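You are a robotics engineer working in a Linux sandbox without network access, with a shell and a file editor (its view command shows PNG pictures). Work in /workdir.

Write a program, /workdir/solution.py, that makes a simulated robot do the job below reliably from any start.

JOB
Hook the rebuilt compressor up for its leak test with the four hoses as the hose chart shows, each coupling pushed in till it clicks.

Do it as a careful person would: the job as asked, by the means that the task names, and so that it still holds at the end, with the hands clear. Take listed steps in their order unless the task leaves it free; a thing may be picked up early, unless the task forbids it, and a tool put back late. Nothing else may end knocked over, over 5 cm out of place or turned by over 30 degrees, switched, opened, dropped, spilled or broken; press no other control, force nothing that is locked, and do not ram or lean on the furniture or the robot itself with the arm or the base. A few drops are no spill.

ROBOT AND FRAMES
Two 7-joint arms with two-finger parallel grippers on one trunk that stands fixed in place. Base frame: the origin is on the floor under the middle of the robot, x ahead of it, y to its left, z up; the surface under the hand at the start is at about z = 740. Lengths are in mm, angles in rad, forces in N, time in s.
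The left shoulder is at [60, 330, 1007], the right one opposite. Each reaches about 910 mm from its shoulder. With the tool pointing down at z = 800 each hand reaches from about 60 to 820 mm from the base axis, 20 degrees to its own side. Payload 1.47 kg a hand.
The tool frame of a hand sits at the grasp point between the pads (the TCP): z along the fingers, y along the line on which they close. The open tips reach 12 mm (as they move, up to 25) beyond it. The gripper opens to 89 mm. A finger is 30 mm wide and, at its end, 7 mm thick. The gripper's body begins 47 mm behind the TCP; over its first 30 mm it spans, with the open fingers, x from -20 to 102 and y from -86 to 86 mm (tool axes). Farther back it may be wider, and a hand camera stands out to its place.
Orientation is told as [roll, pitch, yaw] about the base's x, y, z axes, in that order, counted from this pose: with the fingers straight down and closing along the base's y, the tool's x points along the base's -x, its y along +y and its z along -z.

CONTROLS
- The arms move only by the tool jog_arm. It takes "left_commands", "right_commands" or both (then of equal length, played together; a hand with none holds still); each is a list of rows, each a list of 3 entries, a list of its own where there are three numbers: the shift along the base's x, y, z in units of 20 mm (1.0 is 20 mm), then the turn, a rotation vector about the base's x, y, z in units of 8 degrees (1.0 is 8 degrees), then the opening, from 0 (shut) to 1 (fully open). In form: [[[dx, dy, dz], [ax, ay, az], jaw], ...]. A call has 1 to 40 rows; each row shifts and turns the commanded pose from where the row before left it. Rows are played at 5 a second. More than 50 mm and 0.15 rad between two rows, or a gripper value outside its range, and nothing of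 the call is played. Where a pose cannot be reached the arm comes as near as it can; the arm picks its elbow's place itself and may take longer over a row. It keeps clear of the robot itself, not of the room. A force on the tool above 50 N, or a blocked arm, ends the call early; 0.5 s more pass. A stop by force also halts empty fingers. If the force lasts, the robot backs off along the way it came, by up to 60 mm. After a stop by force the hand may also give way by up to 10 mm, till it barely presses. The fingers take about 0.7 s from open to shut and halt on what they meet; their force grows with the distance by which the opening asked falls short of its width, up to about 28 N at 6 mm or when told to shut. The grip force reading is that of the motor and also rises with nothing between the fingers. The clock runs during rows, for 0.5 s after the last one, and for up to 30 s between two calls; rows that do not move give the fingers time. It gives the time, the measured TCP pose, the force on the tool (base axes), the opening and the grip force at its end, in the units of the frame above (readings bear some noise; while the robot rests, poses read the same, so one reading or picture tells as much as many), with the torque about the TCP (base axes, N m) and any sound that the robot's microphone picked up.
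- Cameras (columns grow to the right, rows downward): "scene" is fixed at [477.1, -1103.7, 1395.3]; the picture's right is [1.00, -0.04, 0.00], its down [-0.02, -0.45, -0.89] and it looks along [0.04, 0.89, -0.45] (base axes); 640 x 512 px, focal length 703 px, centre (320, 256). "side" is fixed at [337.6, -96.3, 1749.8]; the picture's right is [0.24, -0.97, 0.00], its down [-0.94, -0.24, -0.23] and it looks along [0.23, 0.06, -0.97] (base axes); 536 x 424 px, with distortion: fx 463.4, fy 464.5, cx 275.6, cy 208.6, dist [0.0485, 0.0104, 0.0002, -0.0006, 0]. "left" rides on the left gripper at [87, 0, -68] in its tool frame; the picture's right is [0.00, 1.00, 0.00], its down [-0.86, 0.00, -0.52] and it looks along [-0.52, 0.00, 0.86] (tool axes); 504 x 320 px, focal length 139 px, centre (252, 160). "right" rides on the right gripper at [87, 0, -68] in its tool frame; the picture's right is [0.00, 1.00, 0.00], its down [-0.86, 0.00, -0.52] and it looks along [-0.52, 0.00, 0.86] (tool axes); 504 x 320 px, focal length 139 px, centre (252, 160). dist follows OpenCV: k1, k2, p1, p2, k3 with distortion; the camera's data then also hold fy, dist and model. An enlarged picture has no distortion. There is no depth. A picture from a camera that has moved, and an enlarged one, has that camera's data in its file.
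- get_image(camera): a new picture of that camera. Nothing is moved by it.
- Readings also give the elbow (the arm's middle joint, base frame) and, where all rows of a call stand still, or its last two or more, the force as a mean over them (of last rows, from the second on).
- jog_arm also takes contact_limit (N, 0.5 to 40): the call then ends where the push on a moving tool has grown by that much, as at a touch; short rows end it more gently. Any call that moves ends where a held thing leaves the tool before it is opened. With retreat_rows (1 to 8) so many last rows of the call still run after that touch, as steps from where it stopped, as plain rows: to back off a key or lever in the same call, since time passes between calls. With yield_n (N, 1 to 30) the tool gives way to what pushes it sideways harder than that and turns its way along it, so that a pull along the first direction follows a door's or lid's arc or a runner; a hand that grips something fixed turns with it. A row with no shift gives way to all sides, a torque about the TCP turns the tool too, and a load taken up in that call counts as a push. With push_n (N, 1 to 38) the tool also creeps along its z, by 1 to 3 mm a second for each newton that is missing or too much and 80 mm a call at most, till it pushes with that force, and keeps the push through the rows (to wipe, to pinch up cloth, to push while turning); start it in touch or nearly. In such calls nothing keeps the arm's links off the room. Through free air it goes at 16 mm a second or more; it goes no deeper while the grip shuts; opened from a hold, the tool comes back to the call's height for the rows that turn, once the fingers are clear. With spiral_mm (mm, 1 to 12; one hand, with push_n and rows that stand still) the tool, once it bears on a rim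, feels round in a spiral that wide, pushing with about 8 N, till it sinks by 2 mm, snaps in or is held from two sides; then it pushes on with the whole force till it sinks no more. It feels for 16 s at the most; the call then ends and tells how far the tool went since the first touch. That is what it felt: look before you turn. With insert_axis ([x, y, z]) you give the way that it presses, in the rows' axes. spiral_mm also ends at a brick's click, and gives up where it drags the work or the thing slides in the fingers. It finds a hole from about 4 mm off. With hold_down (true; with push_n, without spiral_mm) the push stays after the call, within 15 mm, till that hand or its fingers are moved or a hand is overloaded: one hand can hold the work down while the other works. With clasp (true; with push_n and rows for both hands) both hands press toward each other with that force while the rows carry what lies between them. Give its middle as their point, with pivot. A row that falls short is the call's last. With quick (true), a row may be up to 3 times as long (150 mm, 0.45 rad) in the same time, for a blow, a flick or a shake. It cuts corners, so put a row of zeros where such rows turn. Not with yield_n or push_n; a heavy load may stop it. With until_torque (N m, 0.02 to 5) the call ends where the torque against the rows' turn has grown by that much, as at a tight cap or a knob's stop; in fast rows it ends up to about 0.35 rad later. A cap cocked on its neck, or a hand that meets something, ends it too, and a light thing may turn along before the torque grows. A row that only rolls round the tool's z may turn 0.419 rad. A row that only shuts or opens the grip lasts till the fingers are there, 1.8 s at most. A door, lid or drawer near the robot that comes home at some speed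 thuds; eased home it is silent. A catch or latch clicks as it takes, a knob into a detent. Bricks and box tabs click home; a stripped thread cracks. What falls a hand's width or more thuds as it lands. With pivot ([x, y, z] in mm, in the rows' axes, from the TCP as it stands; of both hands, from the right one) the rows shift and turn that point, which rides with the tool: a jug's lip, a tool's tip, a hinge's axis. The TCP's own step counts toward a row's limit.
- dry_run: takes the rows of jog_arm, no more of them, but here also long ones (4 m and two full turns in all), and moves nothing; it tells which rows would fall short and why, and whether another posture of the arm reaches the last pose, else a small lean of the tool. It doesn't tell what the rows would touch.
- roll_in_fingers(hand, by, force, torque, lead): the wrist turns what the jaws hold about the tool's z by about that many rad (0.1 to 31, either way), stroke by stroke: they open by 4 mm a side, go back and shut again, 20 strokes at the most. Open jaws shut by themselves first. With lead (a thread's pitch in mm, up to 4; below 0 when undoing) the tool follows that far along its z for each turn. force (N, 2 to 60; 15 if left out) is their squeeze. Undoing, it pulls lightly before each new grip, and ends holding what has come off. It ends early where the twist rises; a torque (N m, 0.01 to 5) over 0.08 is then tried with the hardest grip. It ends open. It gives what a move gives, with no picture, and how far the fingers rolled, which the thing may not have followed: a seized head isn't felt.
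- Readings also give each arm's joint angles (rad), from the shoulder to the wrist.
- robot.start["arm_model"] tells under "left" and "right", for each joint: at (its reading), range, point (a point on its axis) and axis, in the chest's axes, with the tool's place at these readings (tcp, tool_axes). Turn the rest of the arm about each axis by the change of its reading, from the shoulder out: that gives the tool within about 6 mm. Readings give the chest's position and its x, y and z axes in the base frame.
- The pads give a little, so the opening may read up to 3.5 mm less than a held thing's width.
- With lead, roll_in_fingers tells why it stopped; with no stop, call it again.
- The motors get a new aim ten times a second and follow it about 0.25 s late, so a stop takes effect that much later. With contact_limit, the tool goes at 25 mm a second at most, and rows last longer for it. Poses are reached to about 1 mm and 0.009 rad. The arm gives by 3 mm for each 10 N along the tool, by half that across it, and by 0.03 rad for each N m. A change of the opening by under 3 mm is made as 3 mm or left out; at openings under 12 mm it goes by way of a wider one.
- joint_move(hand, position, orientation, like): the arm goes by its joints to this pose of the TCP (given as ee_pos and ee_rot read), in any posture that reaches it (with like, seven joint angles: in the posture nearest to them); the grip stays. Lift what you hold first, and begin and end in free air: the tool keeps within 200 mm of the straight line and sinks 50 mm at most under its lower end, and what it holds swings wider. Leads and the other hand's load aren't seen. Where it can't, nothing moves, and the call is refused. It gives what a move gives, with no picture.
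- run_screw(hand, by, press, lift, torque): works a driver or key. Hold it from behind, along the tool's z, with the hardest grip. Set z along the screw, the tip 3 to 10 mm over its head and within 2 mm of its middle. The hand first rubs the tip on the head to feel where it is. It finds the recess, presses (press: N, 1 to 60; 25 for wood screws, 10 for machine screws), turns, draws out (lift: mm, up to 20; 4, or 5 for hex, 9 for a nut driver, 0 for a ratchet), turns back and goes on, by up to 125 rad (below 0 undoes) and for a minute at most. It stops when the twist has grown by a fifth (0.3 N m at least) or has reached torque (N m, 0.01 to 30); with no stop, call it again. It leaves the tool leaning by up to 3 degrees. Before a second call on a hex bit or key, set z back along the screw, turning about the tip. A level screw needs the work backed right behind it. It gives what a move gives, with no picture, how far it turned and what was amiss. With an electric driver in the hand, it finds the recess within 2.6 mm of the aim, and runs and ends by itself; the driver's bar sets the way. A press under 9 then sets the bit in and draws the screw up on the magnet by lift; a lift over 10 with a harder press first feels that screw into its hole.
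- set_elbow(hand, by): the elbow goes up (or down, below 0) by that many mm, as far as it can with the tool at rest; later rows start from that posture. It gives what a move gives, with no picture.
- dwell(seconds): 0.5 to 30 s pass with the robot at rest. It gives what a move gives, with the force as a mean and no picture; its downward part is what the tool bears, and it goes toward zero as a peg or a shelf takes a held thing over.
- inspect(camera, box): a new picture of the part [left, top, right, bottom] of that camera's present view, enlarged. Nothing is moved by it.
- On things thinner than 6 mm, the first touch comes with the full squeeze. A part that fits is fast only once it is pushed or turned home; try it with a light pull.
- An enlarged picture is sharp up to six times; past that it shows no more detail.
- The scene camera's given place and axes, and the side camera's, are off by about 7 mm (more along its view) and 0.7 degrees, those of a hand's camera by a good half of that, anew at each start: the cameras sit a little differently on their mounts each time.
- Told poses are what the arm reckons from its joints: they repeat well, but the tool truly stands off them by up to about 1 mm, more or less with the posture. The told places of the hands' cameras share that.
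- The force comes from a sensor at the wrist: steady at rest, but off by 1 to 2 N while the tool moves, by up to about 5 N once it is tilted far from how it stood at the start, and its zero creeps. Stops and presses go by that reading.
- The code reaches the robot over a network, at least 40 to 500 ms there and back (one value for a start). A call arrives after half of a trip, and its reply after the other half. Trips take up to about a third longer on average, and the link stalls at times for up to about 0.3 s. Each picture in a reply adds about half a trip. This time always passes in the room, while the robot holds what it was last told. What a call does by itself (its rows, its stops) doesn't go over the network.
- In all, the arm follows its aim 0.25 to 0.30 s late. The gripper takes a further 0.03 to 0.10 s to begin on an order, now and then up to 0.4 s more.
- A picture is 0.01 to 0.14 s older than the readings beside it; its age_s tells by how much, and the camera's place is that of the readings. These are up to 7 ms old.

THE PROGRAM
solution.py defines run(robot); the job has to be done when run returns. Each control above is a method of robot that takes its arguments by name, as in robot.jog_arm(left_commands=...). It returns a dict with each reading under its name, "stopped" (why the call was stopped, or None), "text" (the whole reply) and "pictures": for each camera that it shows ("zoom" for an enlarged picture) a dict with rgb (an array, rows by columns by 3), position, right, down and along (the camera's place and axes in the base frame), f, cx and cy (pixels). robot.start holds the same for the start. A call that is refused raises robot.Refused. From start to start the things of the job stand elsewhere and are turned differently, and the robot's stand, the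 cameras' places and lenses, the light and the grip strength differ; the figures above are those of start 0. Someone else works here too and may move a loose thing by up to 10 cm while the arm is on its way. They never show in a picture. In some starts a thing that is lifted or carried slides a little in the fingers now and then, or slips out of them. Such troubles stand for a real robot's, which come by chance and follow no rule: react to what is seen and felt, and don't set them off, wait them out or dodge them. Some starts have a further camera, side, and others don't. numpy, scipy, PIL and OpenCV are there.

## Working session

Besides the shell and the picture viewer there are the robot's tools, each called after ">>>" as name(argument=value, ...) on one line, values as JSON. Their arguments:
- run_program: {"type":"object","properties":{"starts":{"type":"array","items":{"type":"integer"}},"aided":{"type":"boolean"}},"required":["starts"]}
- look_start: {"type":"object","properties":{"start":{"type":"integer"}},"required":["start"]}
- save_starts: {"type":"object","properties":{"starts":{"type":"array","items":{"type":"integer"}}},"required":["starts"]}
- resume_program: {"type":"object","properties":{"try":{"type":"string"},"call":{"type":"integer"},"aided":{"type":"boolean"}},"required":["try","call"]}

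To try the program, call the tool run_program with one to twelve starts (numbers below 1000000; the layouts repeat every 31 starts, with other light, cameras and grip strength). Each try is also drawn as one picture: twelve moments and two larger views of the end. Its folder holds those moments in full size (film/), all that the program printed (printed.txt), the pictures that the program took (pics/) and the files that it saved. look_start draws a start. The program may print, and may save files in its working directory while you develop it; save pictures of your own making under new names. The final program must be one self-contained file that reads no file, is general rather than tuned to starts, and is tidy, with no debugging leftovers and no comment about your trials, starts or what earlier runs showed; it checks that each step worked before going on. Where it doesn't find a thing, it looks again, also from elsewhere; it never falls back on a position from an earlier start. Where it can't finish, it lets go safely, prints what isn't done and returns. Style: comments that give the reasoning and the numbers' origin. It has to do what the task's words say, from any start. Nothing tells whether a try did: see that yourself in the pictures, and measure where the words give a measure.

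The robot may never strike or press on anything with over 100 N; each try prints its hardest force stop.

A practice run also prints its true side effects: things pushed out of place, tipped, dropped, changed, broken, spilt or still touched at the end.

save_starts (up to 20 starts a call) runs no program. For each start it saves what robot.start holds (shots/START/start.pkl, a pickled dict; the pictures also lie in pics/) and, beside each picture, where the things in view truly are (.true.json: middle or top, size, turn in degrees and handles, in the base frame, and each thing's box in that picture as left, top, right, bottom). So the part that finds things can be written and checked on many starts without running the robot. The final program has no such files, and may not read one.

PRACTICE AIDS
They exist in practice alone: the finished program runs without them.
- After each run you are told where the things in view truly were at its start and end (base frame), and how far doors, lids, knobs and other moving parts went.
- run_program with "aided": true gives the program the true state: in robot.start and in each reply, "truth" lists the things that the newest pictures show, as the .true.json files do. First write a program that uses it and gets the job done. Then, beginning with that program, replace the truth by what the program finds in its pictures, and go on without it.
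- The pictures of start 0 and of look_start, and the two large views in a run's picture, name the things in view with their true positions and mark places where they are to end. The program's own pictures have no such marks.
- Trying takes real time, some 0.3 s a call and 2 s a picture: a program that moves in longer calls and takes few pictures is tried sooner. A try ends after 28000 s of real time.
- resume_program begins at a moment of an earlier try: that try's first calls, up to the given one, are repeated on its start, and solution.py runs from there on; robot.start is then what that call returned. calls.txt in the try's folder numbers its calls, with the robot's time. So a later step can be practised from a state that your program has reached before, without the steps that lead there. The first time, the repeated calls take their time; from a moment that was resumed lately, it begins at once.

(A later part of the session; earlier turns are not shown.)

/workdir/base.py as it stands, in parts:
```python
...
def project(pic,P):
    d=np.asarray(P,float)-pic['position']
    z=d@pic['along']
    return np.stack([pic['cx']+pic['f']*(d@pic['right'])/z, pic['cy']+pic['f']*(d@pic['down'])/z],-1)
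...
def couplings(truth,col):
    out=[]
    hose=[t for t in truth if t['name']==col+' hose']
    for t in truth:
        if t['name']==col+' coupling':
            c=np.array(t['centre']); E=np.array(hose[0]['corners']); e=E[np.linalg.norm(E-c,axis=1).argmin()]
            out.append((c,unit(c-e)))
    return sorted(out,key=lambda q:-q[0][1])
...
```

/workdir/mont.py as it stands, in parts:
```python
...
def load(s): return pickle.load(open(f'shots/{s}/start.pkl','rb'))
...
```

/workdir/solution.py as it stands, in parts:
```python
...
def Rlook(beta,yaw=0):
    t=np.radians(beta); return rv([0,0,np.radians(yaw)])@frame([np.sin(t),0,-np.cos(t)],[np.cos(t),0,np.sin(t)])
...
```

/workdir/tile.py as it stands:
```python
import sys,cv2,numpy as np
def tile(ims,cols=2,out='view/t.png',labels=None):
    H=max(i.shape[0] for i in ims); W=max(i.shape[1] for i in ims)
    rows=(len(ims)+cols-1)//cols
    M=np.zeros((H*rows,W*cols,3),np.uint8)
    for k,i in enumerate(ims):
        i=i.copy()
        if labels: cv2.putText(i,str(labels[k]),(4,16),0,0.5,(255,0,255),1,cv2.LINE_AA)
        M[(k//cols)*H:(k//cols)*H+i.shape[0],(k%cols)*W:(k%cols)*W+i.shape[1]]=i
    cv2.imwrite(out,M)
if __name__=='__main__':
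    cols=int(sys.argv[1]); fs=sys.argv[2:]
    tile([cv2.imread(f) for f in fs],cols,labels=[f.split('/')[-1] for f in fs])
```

```bash
cd /workdir; df -h . | tail -1
cat > col0.py <<'EOF'
from base import *
import cv2,glob
from tile import tile
ims=[]
H=np.zeros((300,300))
for f in sorted(glob.glob('runs/011_start*/views.pkl')):
    D=pickle.load(open(f,'rb'))
    for h in('left','right'):
        wbs=[]
        for v in D['views']:
            if v['hand']!=h: continue
            L=np.log(cv2.GaussianBlur(v['pic']['rgb'].astype(np.float32),(0,0),0.8)+6); u=L[...,0]-L[...,1]; w=L[...,2]-L[...,1]
            if v['tag'] in('survey','zoom'): wbs.append((np.median(u),np.median(w),np.median(v['pic']['rgb'][...,1])))
            if v['tag']=='survey': wb=wbs[-1]
            H+=np.histogram2d((w-wb[1]).ravel(),(u-wb[0]).ravel(),bins=300,range=[[-3,3],[-3,3]])[0]
        wbs=np.array(wbs); print(f[9:16],h,wbs.mean(0).round(2),wbs.std(0).round(3),end=' | ')
    print()
    z=[v for v in D['views'] if v['tag']=='zoom' and 'yellow' in v['thing']['name']]
    for v in (z[0],z[-1]):
        c=project(v['pic'],v['thing']['centre']).astype(int); im=cv2.getRectSubPix(v['pic']['rgb'],(160,90),(float(c[0]),float(c[1]))); ims.append(cv2.resize(im,None,fx=1.5,fy=1.5)[...,::-1])
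I=cv2.applyColorMap((np.log1p(H)/np.log1p(H.max())*255*1.4).clip(0,255).astype(np.uint8),cv2.COLORMAP_TURBO); I=cv2.resize(I,(540,540),interpolation=cv2.INTER_NEAREST)
for k in range(-3,4):
    cv2.line(I,(270+k*90,0),(270+k*90,539),(255,255,255),1); cv2.line(I,(0,270+k*90),(539,270+k*90),(255,255,255),1)
tile(ims,6); T=cv2.imread('view/t.png'); cv2.imwrite('view/t.png',np.hstack([T,I]))
EOF
python3 col0.py
```

```text
/dev/vda        252G  1.9G   80G   3% /
start0/ left [-4.00e-02 -6.00e-02  1.27e+02] [2.0000e-03 2.0000e-03 1.5414e+01] | start0/ right [-3.000e-02 -7.000e-02  1.329e+02] [4.000e-03 2.000e-03 8.538e+00] | 
start1/ left [-2.00e-02 -6.00e-02  9.67e+01] [2.000e-03 2.000e-03 8.533e+00] | start1/ right [-1.20e-01  1.00e-02  9.96e+01] [4.000e-03 3.000e-03 7.116e+00] | 
start10 left [-3.000e-02 -5.000e-02  1.239e+02] [2.0000e-03 4.0000e-03 1.3649e+01] | start10 right [-1.100e-01 -0.000e+00  1.536e+02] [4.0000e-03 2.0000e-03 1.3966e+01] | 
start14 left [-9.000e-02  2.000e-02  1.444e+02] [2.0000e-03 3.0000e-03 1.5939e+01] | start14 right [-1.100e-01  3.000e-02  1.367e+02] [2.0000e-03 2.0000e-03 1.0631e+01] | 
start2/ left [-4.000e-02 -1.100e-01  1.028e+02] [1.0000e-03 3.0000e-03 1.3884e+01] | start2/ right [ 2.000e-02 -1.200e-01  1.273e+02] [3.00e-03 3.00e-03 9.97e+00] | 
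start27 left [-8.000e-02 -0.000e+00  1.432e+02] [5.0000e-03 1.0000e-03 1.5025e+01] | start27 right [-8.000e-02  2.000e-02  1.444e+02] [9.0000e-03 6.0000e-03 2.1782e+01] | 
start29 left [-9.00e-02 -2.00e-02  1.42e+02] [1.0000e-03 2.0000e-03 1.7393e+01] | start29 right [-5.0000e-02 -6.0000e-02  1.4583e+02] [2.000e-03 2.000e-03 9.182e+00] | 
start3/ left [-7.0000e-02 -4.0000e-02  1.1525e+02] [4.0000e-03 4.0000e-03 1.6336e+01] | start3/ right [-5.0000e-02 -5.0000e-02  1.3225e+02] [4.0000e-03 2.0000e-03 1.2457e+01] | 
start4/ left [-3.000e-02 -5.000e-02  1.269e+02] [3.0000e-03 3.0000e-03 1.5546e+01] | start4/ right [-5.000e-02 -0.000e+00  1.268e+02] [4.0000e-03 4.0000e-03 1.2392e+01] | 
start6/ left [-5.00e-02 -1.00e-02  1.31e+02] [3.0000e-03 3.0000e-03 1.7274e+01] | start6/ right [-1.000e-02 -3.000e-02  1.207e+02] [3.0000e-03 2.0000e-03 1.1127e+01] | 
start7/ left [-3.00e-02 -6.00e-02  9.36e+01] [1.000e-03 2.000e-03 6.545e+00] | start7/ right [-3.000e-02 -6.000e-02  1.185e+02] [4.0000e-03 4.0000e-03 1.0366e+01] | 
start8/ left [-6.000e-02 -1.000e-02  1.127e+02] [4.000e-03 3.000e-03 1.265e+01] | start8/ right [ 0.000e+00 -4.000e-02  1.103e+02] [4.0000e-03 2.0000e-03 1.2141e+01] | 
```

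View /workdir/view/t.png

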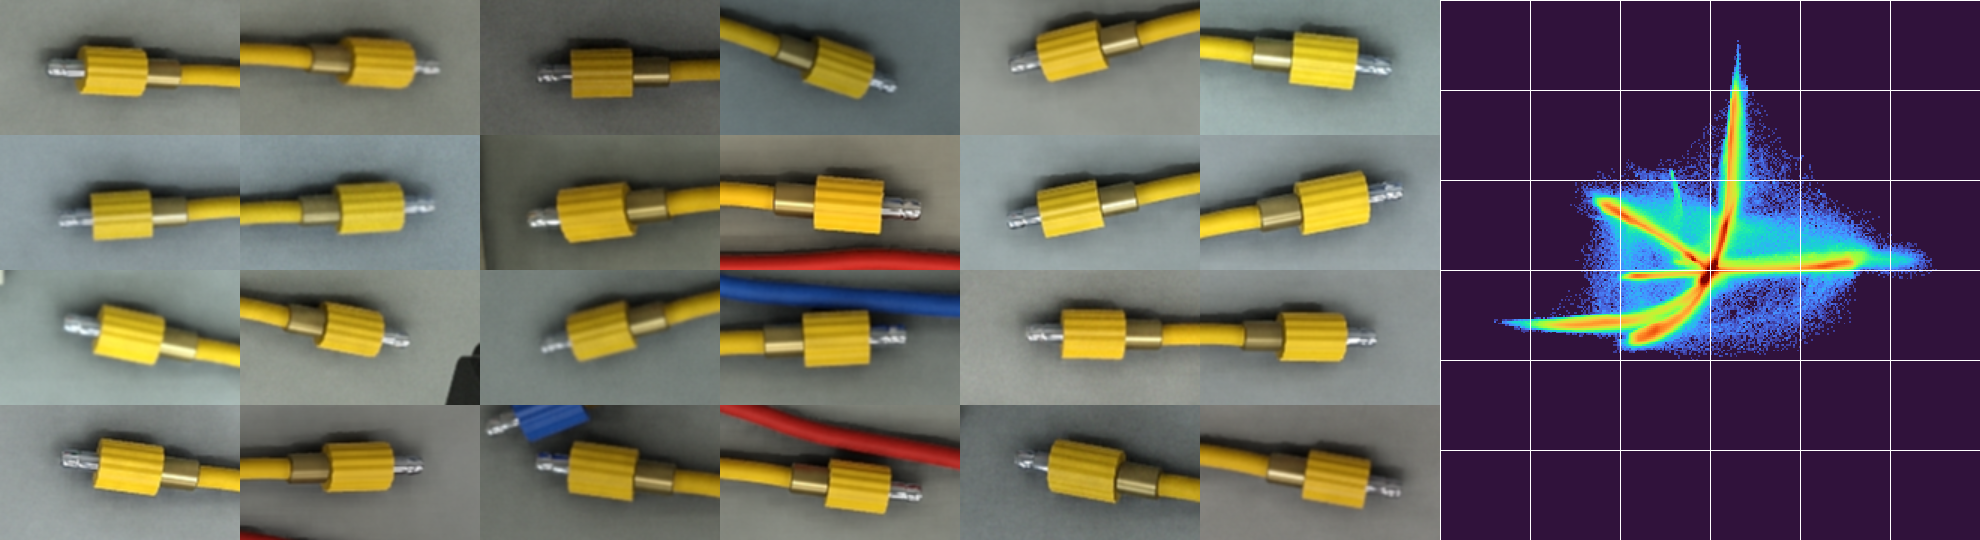

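```bash
cd /workdir; mkdir -p src; cat > src/10_head.py <<'EOF'
"""Hook the compressor up for its leak test: four hoses, eight push-in couplings.

The hand cameras find the sockets (which also calibrates the cameras' mounts),
read the hose chart and find the couplings.  A hose is done one end at a time:
a hand takes the coupling from above, stands it upright, measures how it sits
in the fingers and pushes it down into its socket until it snaps.

Lengths are in mm, forces in N, angles in rad; the frame is the robot's base.
"""
import itertools

import cv2
import numpy as np
from scipy import ndimage
from scipy.optimize import least_squares
from scipy.spatial.transform import Rotation

UP = np.array([0.0, 0.0, 1.0])
BENCH = 740.0                      # height of the bench top, from the task

# Sockets as the chart lists them, left to right, with the height of their
# mouths over the bench; the height tells which unit a socket belongs to.
SOCKETS = {"INLET": 104.0, "N2": 71.0, "GAS": 52.0, "VAC": 52.0,
           "LOW": 52.0, "HIGH": 52.0, "S": 150.0, "D": 150.0}
HOLE_RADIUS = 3.9                  # a socket's hole with its steel ring

# A coupling's parts as (from, to, radius) along its axis, which points to the
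# nipple; 0 is the middle of the coloured body.  49 mm in all, 16 mm thick.
NIPPLE = (11.0, 23.5, 3.2)
BODY = (-11.0, 11.0, 8.2)
FERRULE = (-25.0, -11.0, 5.2)
HOSE_STUB = (-35.0, -25.0, 4.5)    # the hose runs straight for about this long
HOSE_BEYOND = (-60.0, -33.0, 6.5)  # where it may be bent either way

COLOURS = ("yellow", "green", "blue", "red")


# ---------------------------------------------------------------- geometry

def unit(v):
    return np.asarray(v, float) / np.linalg.norm(v)


def turn(vector):
    """Rotation matrix of a rotation vector."""
    return Rotation.from_rotvec(vector).as_matrix()


def turn_between(start, end):
    """Rotation vector (base axes) that takes one orientation to another."""
    return Rotation.from_matrix(end @ start.T).as_rotvec()


def frame(z, x):
    """Orientation with this z axis, and its x axis as near to x as can be."""
    z = unit(z)
    x = unit(np.asarray(x, float) - z * np.dot(x, z))
    return np.column_stack([x, np.cross(z, x), z])


def across(axis):
    """Two unit vectors square to the axis and to each other."""
    return frame(axis, np.eye(3)[np.argmin(np.abs(axis))]).T[:2]


def ramp(value, low, high):
    """0 at low, 1 at high, straight between; low may be the greater."""
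    return np.clip((value - low) / (high - low), 0.0, 1.0)

EOF
cat > src/20_view.py <<'EOF'

# ---------------------------------------------------------------- pictures

class Camera:
    """What has been learnt about a hand camera."""

    def __init__(self):
        self.mount = np.zeros(6)   # shift and turn from the told pose, own axes
        self.cast = None           # chroma of the grey bench


class View:
    """One picture of a hand camera, with its place and its colour masks."""

    def __init__(self, picture, camera):
        self.camera = camera
        self.f = picture["f"]
        self.centre = np.array([picture["cx"], picture["cy"]])
        self.told_position = np.array(picture["position"], float)
        self.told_axes = np.column_stack([picture[k] for k in ("right", "down", "along")])
        self.size = np.array(picture["rgb"].shape[1::-1])
        # Log ratios of the channels do not depend on the light's strength; the
        # 6 added keeps the grain of black parts from reading as colour.
        logs = np.log(cv2.GaussianBlur(picture["rgb"].astype(np.float32), (0, 0), 0.7) + 6)
        chroma = np.stack([logs[..., 0] - logs[..., 1], logs[..., 2] - logs[..., 1]], -1)
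        if camera.cast is None:
            grey = np.abs(chroma).max(-1) < 0.25
            camera.cast = np.median(chroma[grey], axis=0)
        self.red_green, self.blue_green = np.moveaxis(chroma - camera.cast, -1, 0)
        self.masks = {}

    def pose(self, mount=None):
        mount = self.camera.mount if mount is None else mount
        return (self.told_position + self.told_axes @ mount[:3],
                self.told_axes @ turn(mount[3:]))

    def project(self, points, mount=None):
        """Pixels of points, and how many mm a pixel spans at each."""
        position, axes = self.pose(mount)
        local = (np.asarray(points) - position) @ axes
        span = np.maximum(local[..., 2], 1.0) / self.f
        return self.centre + local[..., :2] / span[..., None], span

    def at_height(self, pixel, z):
        """Where the ray of a pixel meets the height z."""
        position, axes = self.pose()
        ray = axes @ np.append((pixel - self.centre) / self.f, 1.0)
        return position + np.multiply.outer((z - position[2]) / ray[2], ray)

    def shows(self, pixels, margin=0.0):
        margin = np.asarray(margin)[..., None]
        return np.all((pixels >= margin) & (pixels <= self.size - 1 - margin), axis=-1)

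    def mask(self, colour):
        """How much each pixel looks like this colour, from 0 to 1.

        The pure colours lie at (log R/G, log B/G) = yellow (0.3, -1.7), green
        (-1.1, -0.7), blue (-0.8, 0.7), red (1.5, -0.1) and brass (0.2, -0.7).
        Kept out are the pump's teal (-0.9, 0), the compressor's blue plate
        (-1.6, 0.6) and the next bench's green (-0.35, -0.2).
        """
        if colour not in self.masks:
            u, w = self.red_green, self.blue_green
            self.masks[colour] = {
                "yellow": lambda: ramp(w, -0.8, -1.25) * ramp(np.abs(u - 0.25), 0.5, 0.35),
                "green": lambda: ramp(u, -0.25, -0.75) * ramp(w - 0.25 * u, 0.05, -0.05),
                "blue": lambda: ramp(w, 0.15, 0.55) * ramp(u + 1.9 * w, -0.2, 0.05) * ramp(u, 0.1, -0.1),
                "red": lambda: ramp(u, 0.4, 1.0) * ramp(w, -0.75, -0.5),
                "brass": lambda: ramp(w, -0.15, -0.55) * ramp(np.abs(u - 0.15), 0.4, 0.25),
            }[colour]().astype(np.float32)
        return self.masks[colour]

    def other_hoses(self, colour):
        return np.max([self.mask(c) for c in COLOURS if c != colour], axis=0)


def sample(image, pixels):
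    """The image's values at (column, row) places, 0 outside of it."""
    return ndimage.map_coordinates(image, [pixels[..., 1], pixels[..., 0]], order=1)

EOF
cat > src/30_sockets.py <<'EOF'

# ---------------------------------------------------------------- sockets

def find_holes(view):
    """Round colourless spots that brass encloses, as (pixel, long radius)."""
    brass = view.mask("brass")
    solid = brass > 0.5
    spots, _ = ndimage.label(ndimage.binary_fill_holes(solid) & ~solid)
    holes = []
    for label, box in enumerate(ndimage.find_objects(spots), 1):
        box = tuple(slice(max(s.start - 3, 0), s.stop + 3) for s in box)
        spot = spots[box] == label
        if spot.sum() < 12:
            continue
        weight = ndimage.binary_dilation(spot) * (1 - brass[box])
        rows, columns = np.mgrid[:spot.shape[0], :spot.shape[1]]
        places = np.stack([columns.ravel() + box[1].start, rows.ravel() + box[0].start])
        radii = 2 * np.sqrt(np.linalg.eigvalsh(np.cov(places[:, spot.ravel()], bias=True)))
        # An ellipse fills its own second moments; glints and gaps do not.
        if spot.sum() > 0.92 * np.pi * radii.prod() and radii[0] > 0.45 * radii[1]:
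            holes.append((np.average(places, axis=1, weights=weight.ravel()), radii[1]))
    return holes


def meeting_point(sightings):
    """The point nearest to the rays of these (view, pixel) pairs."""
    lhs, rhs = np.zeros((3, 3)), np.zeros(3)
    for view, pixel in sightings:
        origin = view.pose()[0]
        ray = unit(view.at_height(pixel, BENCH) - origin)
        square = np.eye(3) - np.outer(ray, ray)
        lhs += square
        rhs += square @ origin
    return np.linalg.lstsq(lhs, rhs, rcond=None)[0]


def group_holes(views, tolerance):
    """Sort the holes of several views into sockets: [(point, sightings)]."""
    holes = [(view, pixel, radius) for view in views for pixel, radius in find_holes(view)]

    def agrees(hole, point):
        view, pixel, radius = hole
        seen, span = view.project(point)
        return (np.linalg.norm(seen - pixel) * span < tolerance
                and 0.65 < radius * span / HOLE_RADIUS < 1.45)

    guesses = []
    for a, b in itertools.combinations(holes, 2):
        if np.linalg.norm(a[0].told_position - b[0].told_position) < 60:
            continue               # too short a base line for a depth
        point = meeting_point([a[:2], b[:2]])
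        off = min(abs(point[2] - BENCH - height) for height in SOCKETS.values())
        if off < 2 * tolerance and agrees(a, point) and agrees(b, point):
            guesses.append((off, {i for i, hole in enumerate(holes) if agrees(hole, point)}))
    groups = []
    while guesses:
        _, members = max(guesses, key=lambda guess: (len(guess[1]), -guess[0]))
        sightings = [holes[i][:2] for i in sorted(members)]
        groups.append((meeting_point(sightings), sightings))
        guesses = [guess for guess in guesses if not guess[1] & members]
    return groups


def adjust(groups, cameras):
    """Fit the sockets' places and the cameras' mounts to all sightings at once."""
    spread = np.array([4.0] * 3 + [0.007] * 3)   # mount errors that the task gives
    count = 3 * len(groups)

    def misfit(x):
        mounts = dict(zip(cameras, x[count:].reshape(-1, 6) * spread))
        errors = [0.4 * x[count:]]               # weighs them against 0.4 px of noise
        for point, (_, sightings) in zip(x[:count].reshape(-1, 3), groups):
            errors += [view.project(point, mounts[view.camera])[0] - pixel
                       for view, pixel in sightings]
        return np.concatenate(errors)

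    start = np.concatenate([point for point, _ in groups] + [c.mount / spread for c in cameras])
    x = least_squares(misfit, start, loss="soft_l1").x
    for camera, mount in zip(cameras, x[count:].reshape(-1, 6)):
        camera.mount = mount * spread
    return x[:count].reshape(-1, 3)


def locate_sockets(views, cameras):
    """The sockets' mouths by name; a unit counts only with all its sockets seen."""
    points = []
    for tolerance in (9.0, 4.0, 2.0):            # shrinks as the mounts get known
        groups = group_holes(views, tolerance)
        if not groups:
            return {}
        points = adjust(groups, cameras)
    found = {}
    for height in set(SOCKETS.values()):
        names = [name for name in SOCKETS if SOCKETS[name] == height]
        level = sorted((p for p in points if abs(p[2] - BENCH - height) < 6), key=lambda p: -p[1])
        if len(level) == len(names):
            found.update(zip(names, level))
    return found

EOF
cat > lib.py <<'EOF'
import glob
exec(''.join(open(f).read() for f in sorted(glob.glob('/workdir/src/[0-9]*.py'))))
import pickle,time
np.set_printoptions(suppress=True,precision=2,linewidth=170)
EOF
cat > t_sock.py <<'EOF'
from lib import *
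out={}
for f in sorted(glob.glob('runs/011_start*/views.pkl')):
    D=pickle.load(open(f,'rb')); t=time.time()
    cams={'left':Camera(),'right':Camera()}
    V=[View(v['pic'],cams[v['hand']]) for v in D['views'] if v['tag']!='zoom']
    S=locate_sockets(V,list(cams.values()))
    G=group_holes(V,2.0); e=[np.linalg.norm(v.project(p)[0]-px) for p,s in G for v,px in s]
    print(f[9:16],[len(s) for p,s in G],'rms %.2f t %.1f'%(np.sqrt(np.mean(np.square(e))),time.time()-t),'missing',[n for n in SOCKETS if n not in S])
    if 'GAS' in S: print('   ',S['GAS'].round(1),' '.join(n+str((S[n]-S['GAS']).round(1)) for n in SOCKETS if n in S and n!='GAS'))
    out[f]=(S,{h:c.mount for h,c in cams.items()})
pickle.dump(out,open('cal011.pkl','wb'))
EOF
python3 t_sock.py
```

```text
start0/ [3, 2, 2, 2] rms 0.04 t 0.9 missing ['N2', 'GAS', 'VAC', 'LOW', 'HIGH']
start1/ [2, 2, 2] rms 0.39 t 0.7 missing ['INLET', 'N2', 'GAS', 'VAC', 'LOW', 'HIGH', 'S', 'D']
start10 [2] rms 0.04 t 0.8 missing ['INLET', 'N2', 'GAS', 'VAC', 'LOW', 'HIGH', 'S', 'D']
start14 [3, 2, 2, 2, 2, 2] rms 0.57 t 0.9 missing ['INLET', 'N2', 'GAS', 'VAC', 'LOW', 'HIGH', 'S', 'D']
start2/ [3, 3, 2] rms 0.75 t 0.7 missing ['INLET', 'N2', 'GAS', 'VAC', 'LOW', 'HIGH', 'S', 'D']
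start27 [3, 3, 2, 2, 2, 2] rms 0.68 t 0.7 missing ['INLET', 'N2', 'GAS', 'VAC', 'LOW', 'HIGH']
start29 [3, 2] rms 0.04 t 0.7 missing ['INLET', 'N2', 'GAS', 'VAC', 'LOW', 'HIGH', 'S', 'D']
start3/ [3, 3, 3, 2] rms 0.15 t 0.6 missing ['INLET', 'N2', 'GAS', 'VAC', 'LOW', 'HIGH', 'S', 'D']
start4/ [3, 3, 2, 2, 2] rms 0.07 t 0.7 missing ['INLET', 'N2', 'GAS', 'VAC', 'LOW', 'HIGH']
start6/ [4, 3, 3, 2, 2, 2, 2] rms 0.23 t 0.8 missing ['INLET', 'GAS', 'VAC', 'LOW', 'HIGH']
start7/ [3, 3, 3, 2] rms 0.21 t 0.6 missing ['INLET', 'N2', 'GAS', 'VAC', 'LOW', 'HIGH', 'S', 'D']
start8/ [] rms nan t 0.4 missing ['INLET', 'N2', 'GAS', 'VAC', 'LOW', 'HIGH', 'S', 'D']
numpy/_core/fromnumeric.py:3860: RuntimeWarning: Mean of empty slice.
  return _methods._mean(a, axis=axis, dtype=dtype,
numpy/_core/_methods.py:144: RuntimeWarning: invalid value encountered in scalar divide
  ret = ret.dtype.type(ret / rcount)
```

```bash
cd /workdir && ls && for f in src/*.py; do echo "=== $f"; cat $f; done
```

```text
base.py
cal011.pkl
col0.py
kin.py
lib.py
mont.py
obs0.pkl
pics
runs
shots
sock0.py
sock1.py
solution.py
src
start0
t_sock.py
tile.py
tr.py
view
=== src/10_head.py
"""Hook the compressor up for its leak test: four hoses, eight push-in couplings.

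The hand cameras find the sockets (which also calibrates the cameras' mounts),
read the hose chart and find the couplings.  A hose is done one end at a time:
a hand takes the coupling from above, stands it upright, measures how it sits
in the fingers and pushes it down into its socket until it snaps.

Lengths are in mm, forces in N, angles in rad; the frame is the robot's base.
"""
import itertools

import cv2
import numpy as np
from scipy import ndimage
from scipy.optimize import least_squares
from scipy.spatial.transform import Rotation

UP = np.array([0.0, 0.0, 1.0])
BENCH = 740.0                      # height of the bench top, from the task

# Sockets as the chart lists them, left to right, with the height of their
# mouths over the bench; the height tells which unit a socket belongs to.
SOCKETS = {"INLET": 104.0, "N2": 71.0, "GAS": 52.0, "VAC": 52.0,
           "LOW": 52.0, "HIGH": 52.0, "S": 150.0, "D": 150.0}
HOLE_RADIUS = 3.9                  # a socket's hole with its steel ring

# A coupling's parts as (from, to, radius) along its axis, which points to the
# nipple; 0 is the middle of the coloured body.  49 mm in all, 16 mm thick.
NIPPLE = (11.0, 23.5, 3.2)
BODY = (-11.0, 11.0, 8.2)
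FERRULE = (-25.0, -11.0, 5.2)
HOSE_STUB = (-35.0, -25.0, 4.5)    # the hose runs straight for about this long
HOSE_BEYOND = (-60.0, -33.0, 6.5)  # where it may be bent either way

COLOURS = ("yellow", "green", "blue", "red")


# ---------------------------------------------------------------- geometry

def unit(v):
    return np.asarray(v, float) / np.linalg.norm(v)


def turn(vector):
    """Rotation matrix of a rotation vector."""
    return Rotation.from_rotvec(vector).as_matrix()


def turn_between(start, end):
    """Rotation vector (base axes) that takes one orientation to another."""
    return Rotation.from_matrix(end @ start.T).as_rotvec()


def frame(z, x):
    """Orientation with this z axis, and its x axis as near to x as can be."""
    z = unit(z)
    x = unit(np.asarray(x, float) - z * np.dot(x, z))
    return np.column_stack([x, np.cross(z, x), z])


def across(axis):
    """Two unit vectors square to the axis and to each other."""
    return frame(axis, np.eye(3)[np.argmin(np.abs(axis))]).T[:2]


def ramp(value, low, high):
    """0 at low, 1 at high, straight between; low may be the greater."""
    return np.clip((value - low) / (high - low), 0.0, 1.0)

=== src/20_view.py

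# ---------------------------------------------------------------- pictures

class Camera:
    """What has been learnt about a hand camera."""

    def __init__(self):
        self.mount = np.zeros(6)   # shift and turn from the told pose, own axes
        self.cast = None           # chroma of the grey bench


class View:
    """One picture of a hand camera, with its place and its colour masks."""

    def __init__(self, picture, camera):
        self.camera = camera
        self.f = picture["f"]
        self.centre = np.array([picture["cx"], picture["cy"]])
        self.told_position = np.array(picture["position"], float)
        self.told_axes = np.column_stack([picture[k] for k in ("right", "down", "along")])
        self.size = np.array(picture["rgb"].shape[1::-1])
        # Log ratios of the channels do not depend on the light's strength; the
        # 6 added keeps the grain of black parts from reading as colour.
        logs = np.log(cv2.GaussianBlur(picture["rgb"].astype(np.float32), (0, 0), 0.7) + 6)
        chroma = np.stack([logs[..., 0] - logs[..., 1], logs[..., 2] - logs[..., 1]], -1)
        if camera.cast is None:
            grey = np.abs(chroma).max(-1) < 0.25
            camera.cast = np.median(chroma[grey], axis=0)
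        self.red_green, self.blue_green = np.moveaxis(chroma - camera.cast, -1, 0)
        self.masks = {}

    def pose(self, mount=None):
        mount = self.camera.mount if mount is None else mount
        return (self.told_position + self.told_axes @ mount[:3],
                self.told_axes @ turn(mount[3:]))

    def project(self, points, mount=None):
        """Pixels of points, and how many mm a pixel spans at each."""
        position, axes = self.pose(mount)
        local = (np.asarray(points) - position) @ axes
        span = np.maximum(local[..., 2], 1.0) / self.f
        return self.centre + local[..., :2] / span[..., None], span

    def at_height(self, pixel, z):
        """Where the ray of a pixel meets the height z."""
        position, axes = self.pose()
        ray = axes @ np.append((pixel - self.centre) / self.f, 1.0)
        return position + np.multiply.outer((z - position[2]) / ray[2], ray)

    def shows(self, pixels, margin=0.0):
        margin = np.asarray(margin)[..., None]
        return np.all((pixels >= margin) & (pixels <= self.size - 1 - margin), axis=-1)

    def mask(self, colour):
        """How much each pixel looks like this colour, from 0 to 1.

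        The pure colours lie at (log R/G, log B/G) = yellow (0.3, -1.7), green
        (-1.1, -0.7), blue (-0.8, 0.7), red (1.5, -0.1) and brass (0.2, -0.7).
        Kept out are the pump's teal (-0.9, 0), the compressor's blue plate
        (-1.6, 0.6) and the next bench's green (-0.35, -0.2).
        """
        if colour not in self.masks:
            u, w = self.red_green, self.blue_green
            self.masks[colour] = {
                "yellow": lambda: ramp(w, -0.8, -1.25) * ramp(np.abs(u - 0.25), 0.5, 0.35),
                "green": lambda: ramp(u, -0.25, -0.75) * ramp(w - 0.25 * u, 0.05, -0.05),
                "blue": lambda: ramp(w, 0.15, 0.55) * ramp(u + 1.9 * w, -0.2, 0.05) * ramp(u, 0.1, -0.1),
                "red": lambda: ramp(u, 0.4, 1.0) * ramp(w, -0.75, -0.5),
                "brass": lambda: ramp(w, -0.15, -0.55) * ramp(np.abs(u - 0.15), 0.4, 0.25),
            }[colour]().astype(np.float32)
        return self.masks[colour]

    def other_hoses(self, colour):
        return np.max([self.mask(c) for c in COLOURS if c != colour], axis=0)


def sample(image, pixels):
    """The image's values at (column, row) places, 0 outside of it."""
    return ndimage.map_coordinates(image, [pixels[..., 1], pixels[..., 0]], order=1)

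=== src/30_sockets.py

# ---------------------------------------------------------------- sockets

def find_holes(view):
    """Round colourless spots that brass encloses, as (pixel, long radius)."""
    brass = view.mask("brass")
    solid = brass > 0.5
    spots, _ = ndimage.label(ndimage.binary_fill_holes(solid) & ~solid)
    holes = []
    for label, box in enumerate(ndimage.find_objects(spots), 1):
        box = tuple(slice(max(s.start - 3, 0), s.stop + 3) for s in box)
        spot = spots[box] == label
        if spot.sum() < 12:
            continue
        weight = ndimage.binary_dilation(spot) * (1 - brass[box])
        rows, columns = np.mgrid[:spot.shape[0], :spot.shape[1]]
        places = np.stack([columns.ravel() + box[1].start, rows.ravel() + box[0].start])
        radii = 2 * np.sqrt(np.linalg.eigvalsh(np.cov(places[:, spot.ravel()], bias=True)))
        # An ellipse fills its own second moments; glints and gaps do not.
        if spot.sum() > 0.92 * np.pi * radii.prod() and radii[0] > 0.45 * radii[1]:
            holes.append((np.average(places, axis=1, weights=weight.ravel()), radii[1]))
    return holes


def meeting_point(sightings):
    """The point nearest to the rays of these (view, pixel) pairs."""
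    lhs, rhs = np.zeros((3, 3)), np.zeros(3)
    for view, pixel in sightings:
        origin = view.pose()[0]
        ray = unit(view.at_height(pixel, BENCH) - origin)
        square = np.eye(3) - np.outer(ray, ray)
        lhs += square
        rhs += square @ origin
    return np.linalg.lstsq(lhs, rhs, rcond=None)[0]


def group_holes(views, tolerance):
    """Sort the holes of several views into sockets: [(point, sightings)]."""
    holes = [(view, pixel, radius) for view in views for pixel, radius in find_holes(view)]

    def agrees(hole, point):
        view, pixel, radius = hole
        seen, span = view.project(point)
        return (np.linalg.norm(seen - pixel) * span < tolerance
                and 0.65 < radius * span / HOLE_RADIUS < 1.45)

    guesses = []
    for a, b in itertools.combinations(holes, 2):
        if np.linalg.norm(a[0].told_position - b[0].told_position) < 60:
            continue               # too short a base line for a depth
        point = meeting_point([a[:2], b[:2]])
        off = min(abs(point[2] - BENCH - height) for height in SOCKETS.values())
        if off < 2 * tolerance and agrees(a, point) and agrees(b, point):
            guesses.append((off, {i for i, hole in enumerate(holes) if agrees(hole, point)}))
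    groups = []
    while guesses:
        _, members = max(guesses, key=lambda guess: (len(guess[1]), -guess[0]))
        sightings = [holes[i][:2] for i in sorted(members)]
        groups.append((meeting_point(sightings), sightings))
        guesses = [guess for guess in guesses if not guess[1] & members]
    return groups


def adjust(groups, cameras):
    """Fit the sockets' places and the cameras' mounts to all sightings at once."""
    spread = np.array([4.0] * 3 + [0.007] * 3)   # mount errors that the task gives
    count = 3 * len(groups)

    def misfit(x):
        mounts = dict(zip(cameras, x[count:].reshape(-1, 6) * spread))
        errors = [0.4 * x[count:]]               # weighs them against 0.4 px of noise
        for point, (_, sightings) in zip(x[:count].reshape(-1, 3), groups):
            errors += [view.project(point, mounts[view.camera])[0] - pixel
                       for view, pixel in sightings]
        return np.concatenate(errors)

    start = np.concatenate([point for point, _ in groups] + [c.mount / spread for c in cameras])
    x = least_squares(misfit, start, loss="soft_l1").x
    for camera, mount in zip(cameras, x[count:].reshape(-1, 6)):
        camera.mount = mount * spread
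    return x[:count].reshape(-1, 3)


def locate_sockets(views, cameras):
    """The sockets' mouths by name; a unit counts only with all its sockets seen."""
    points = []
    for tolerance in (9.0, 4.0, 2.0):            # shrinks as the mounts get known
        groups = group_holes(views, tolerance)
        if not groups:
            return {}
        points = adjust(groups, cameras)
    found = {}
    for height in set(SOCKETS.values()):
        names = [name for name in SOCKETS if SOCKETS[name] == height]
        level = sorted((p for p in points if abs(p[2] - BENCH - height) < 6), key=lambda p: -p[1])
        if len(level) == len(names):
            found.update(zip(names, level))
    return found
```

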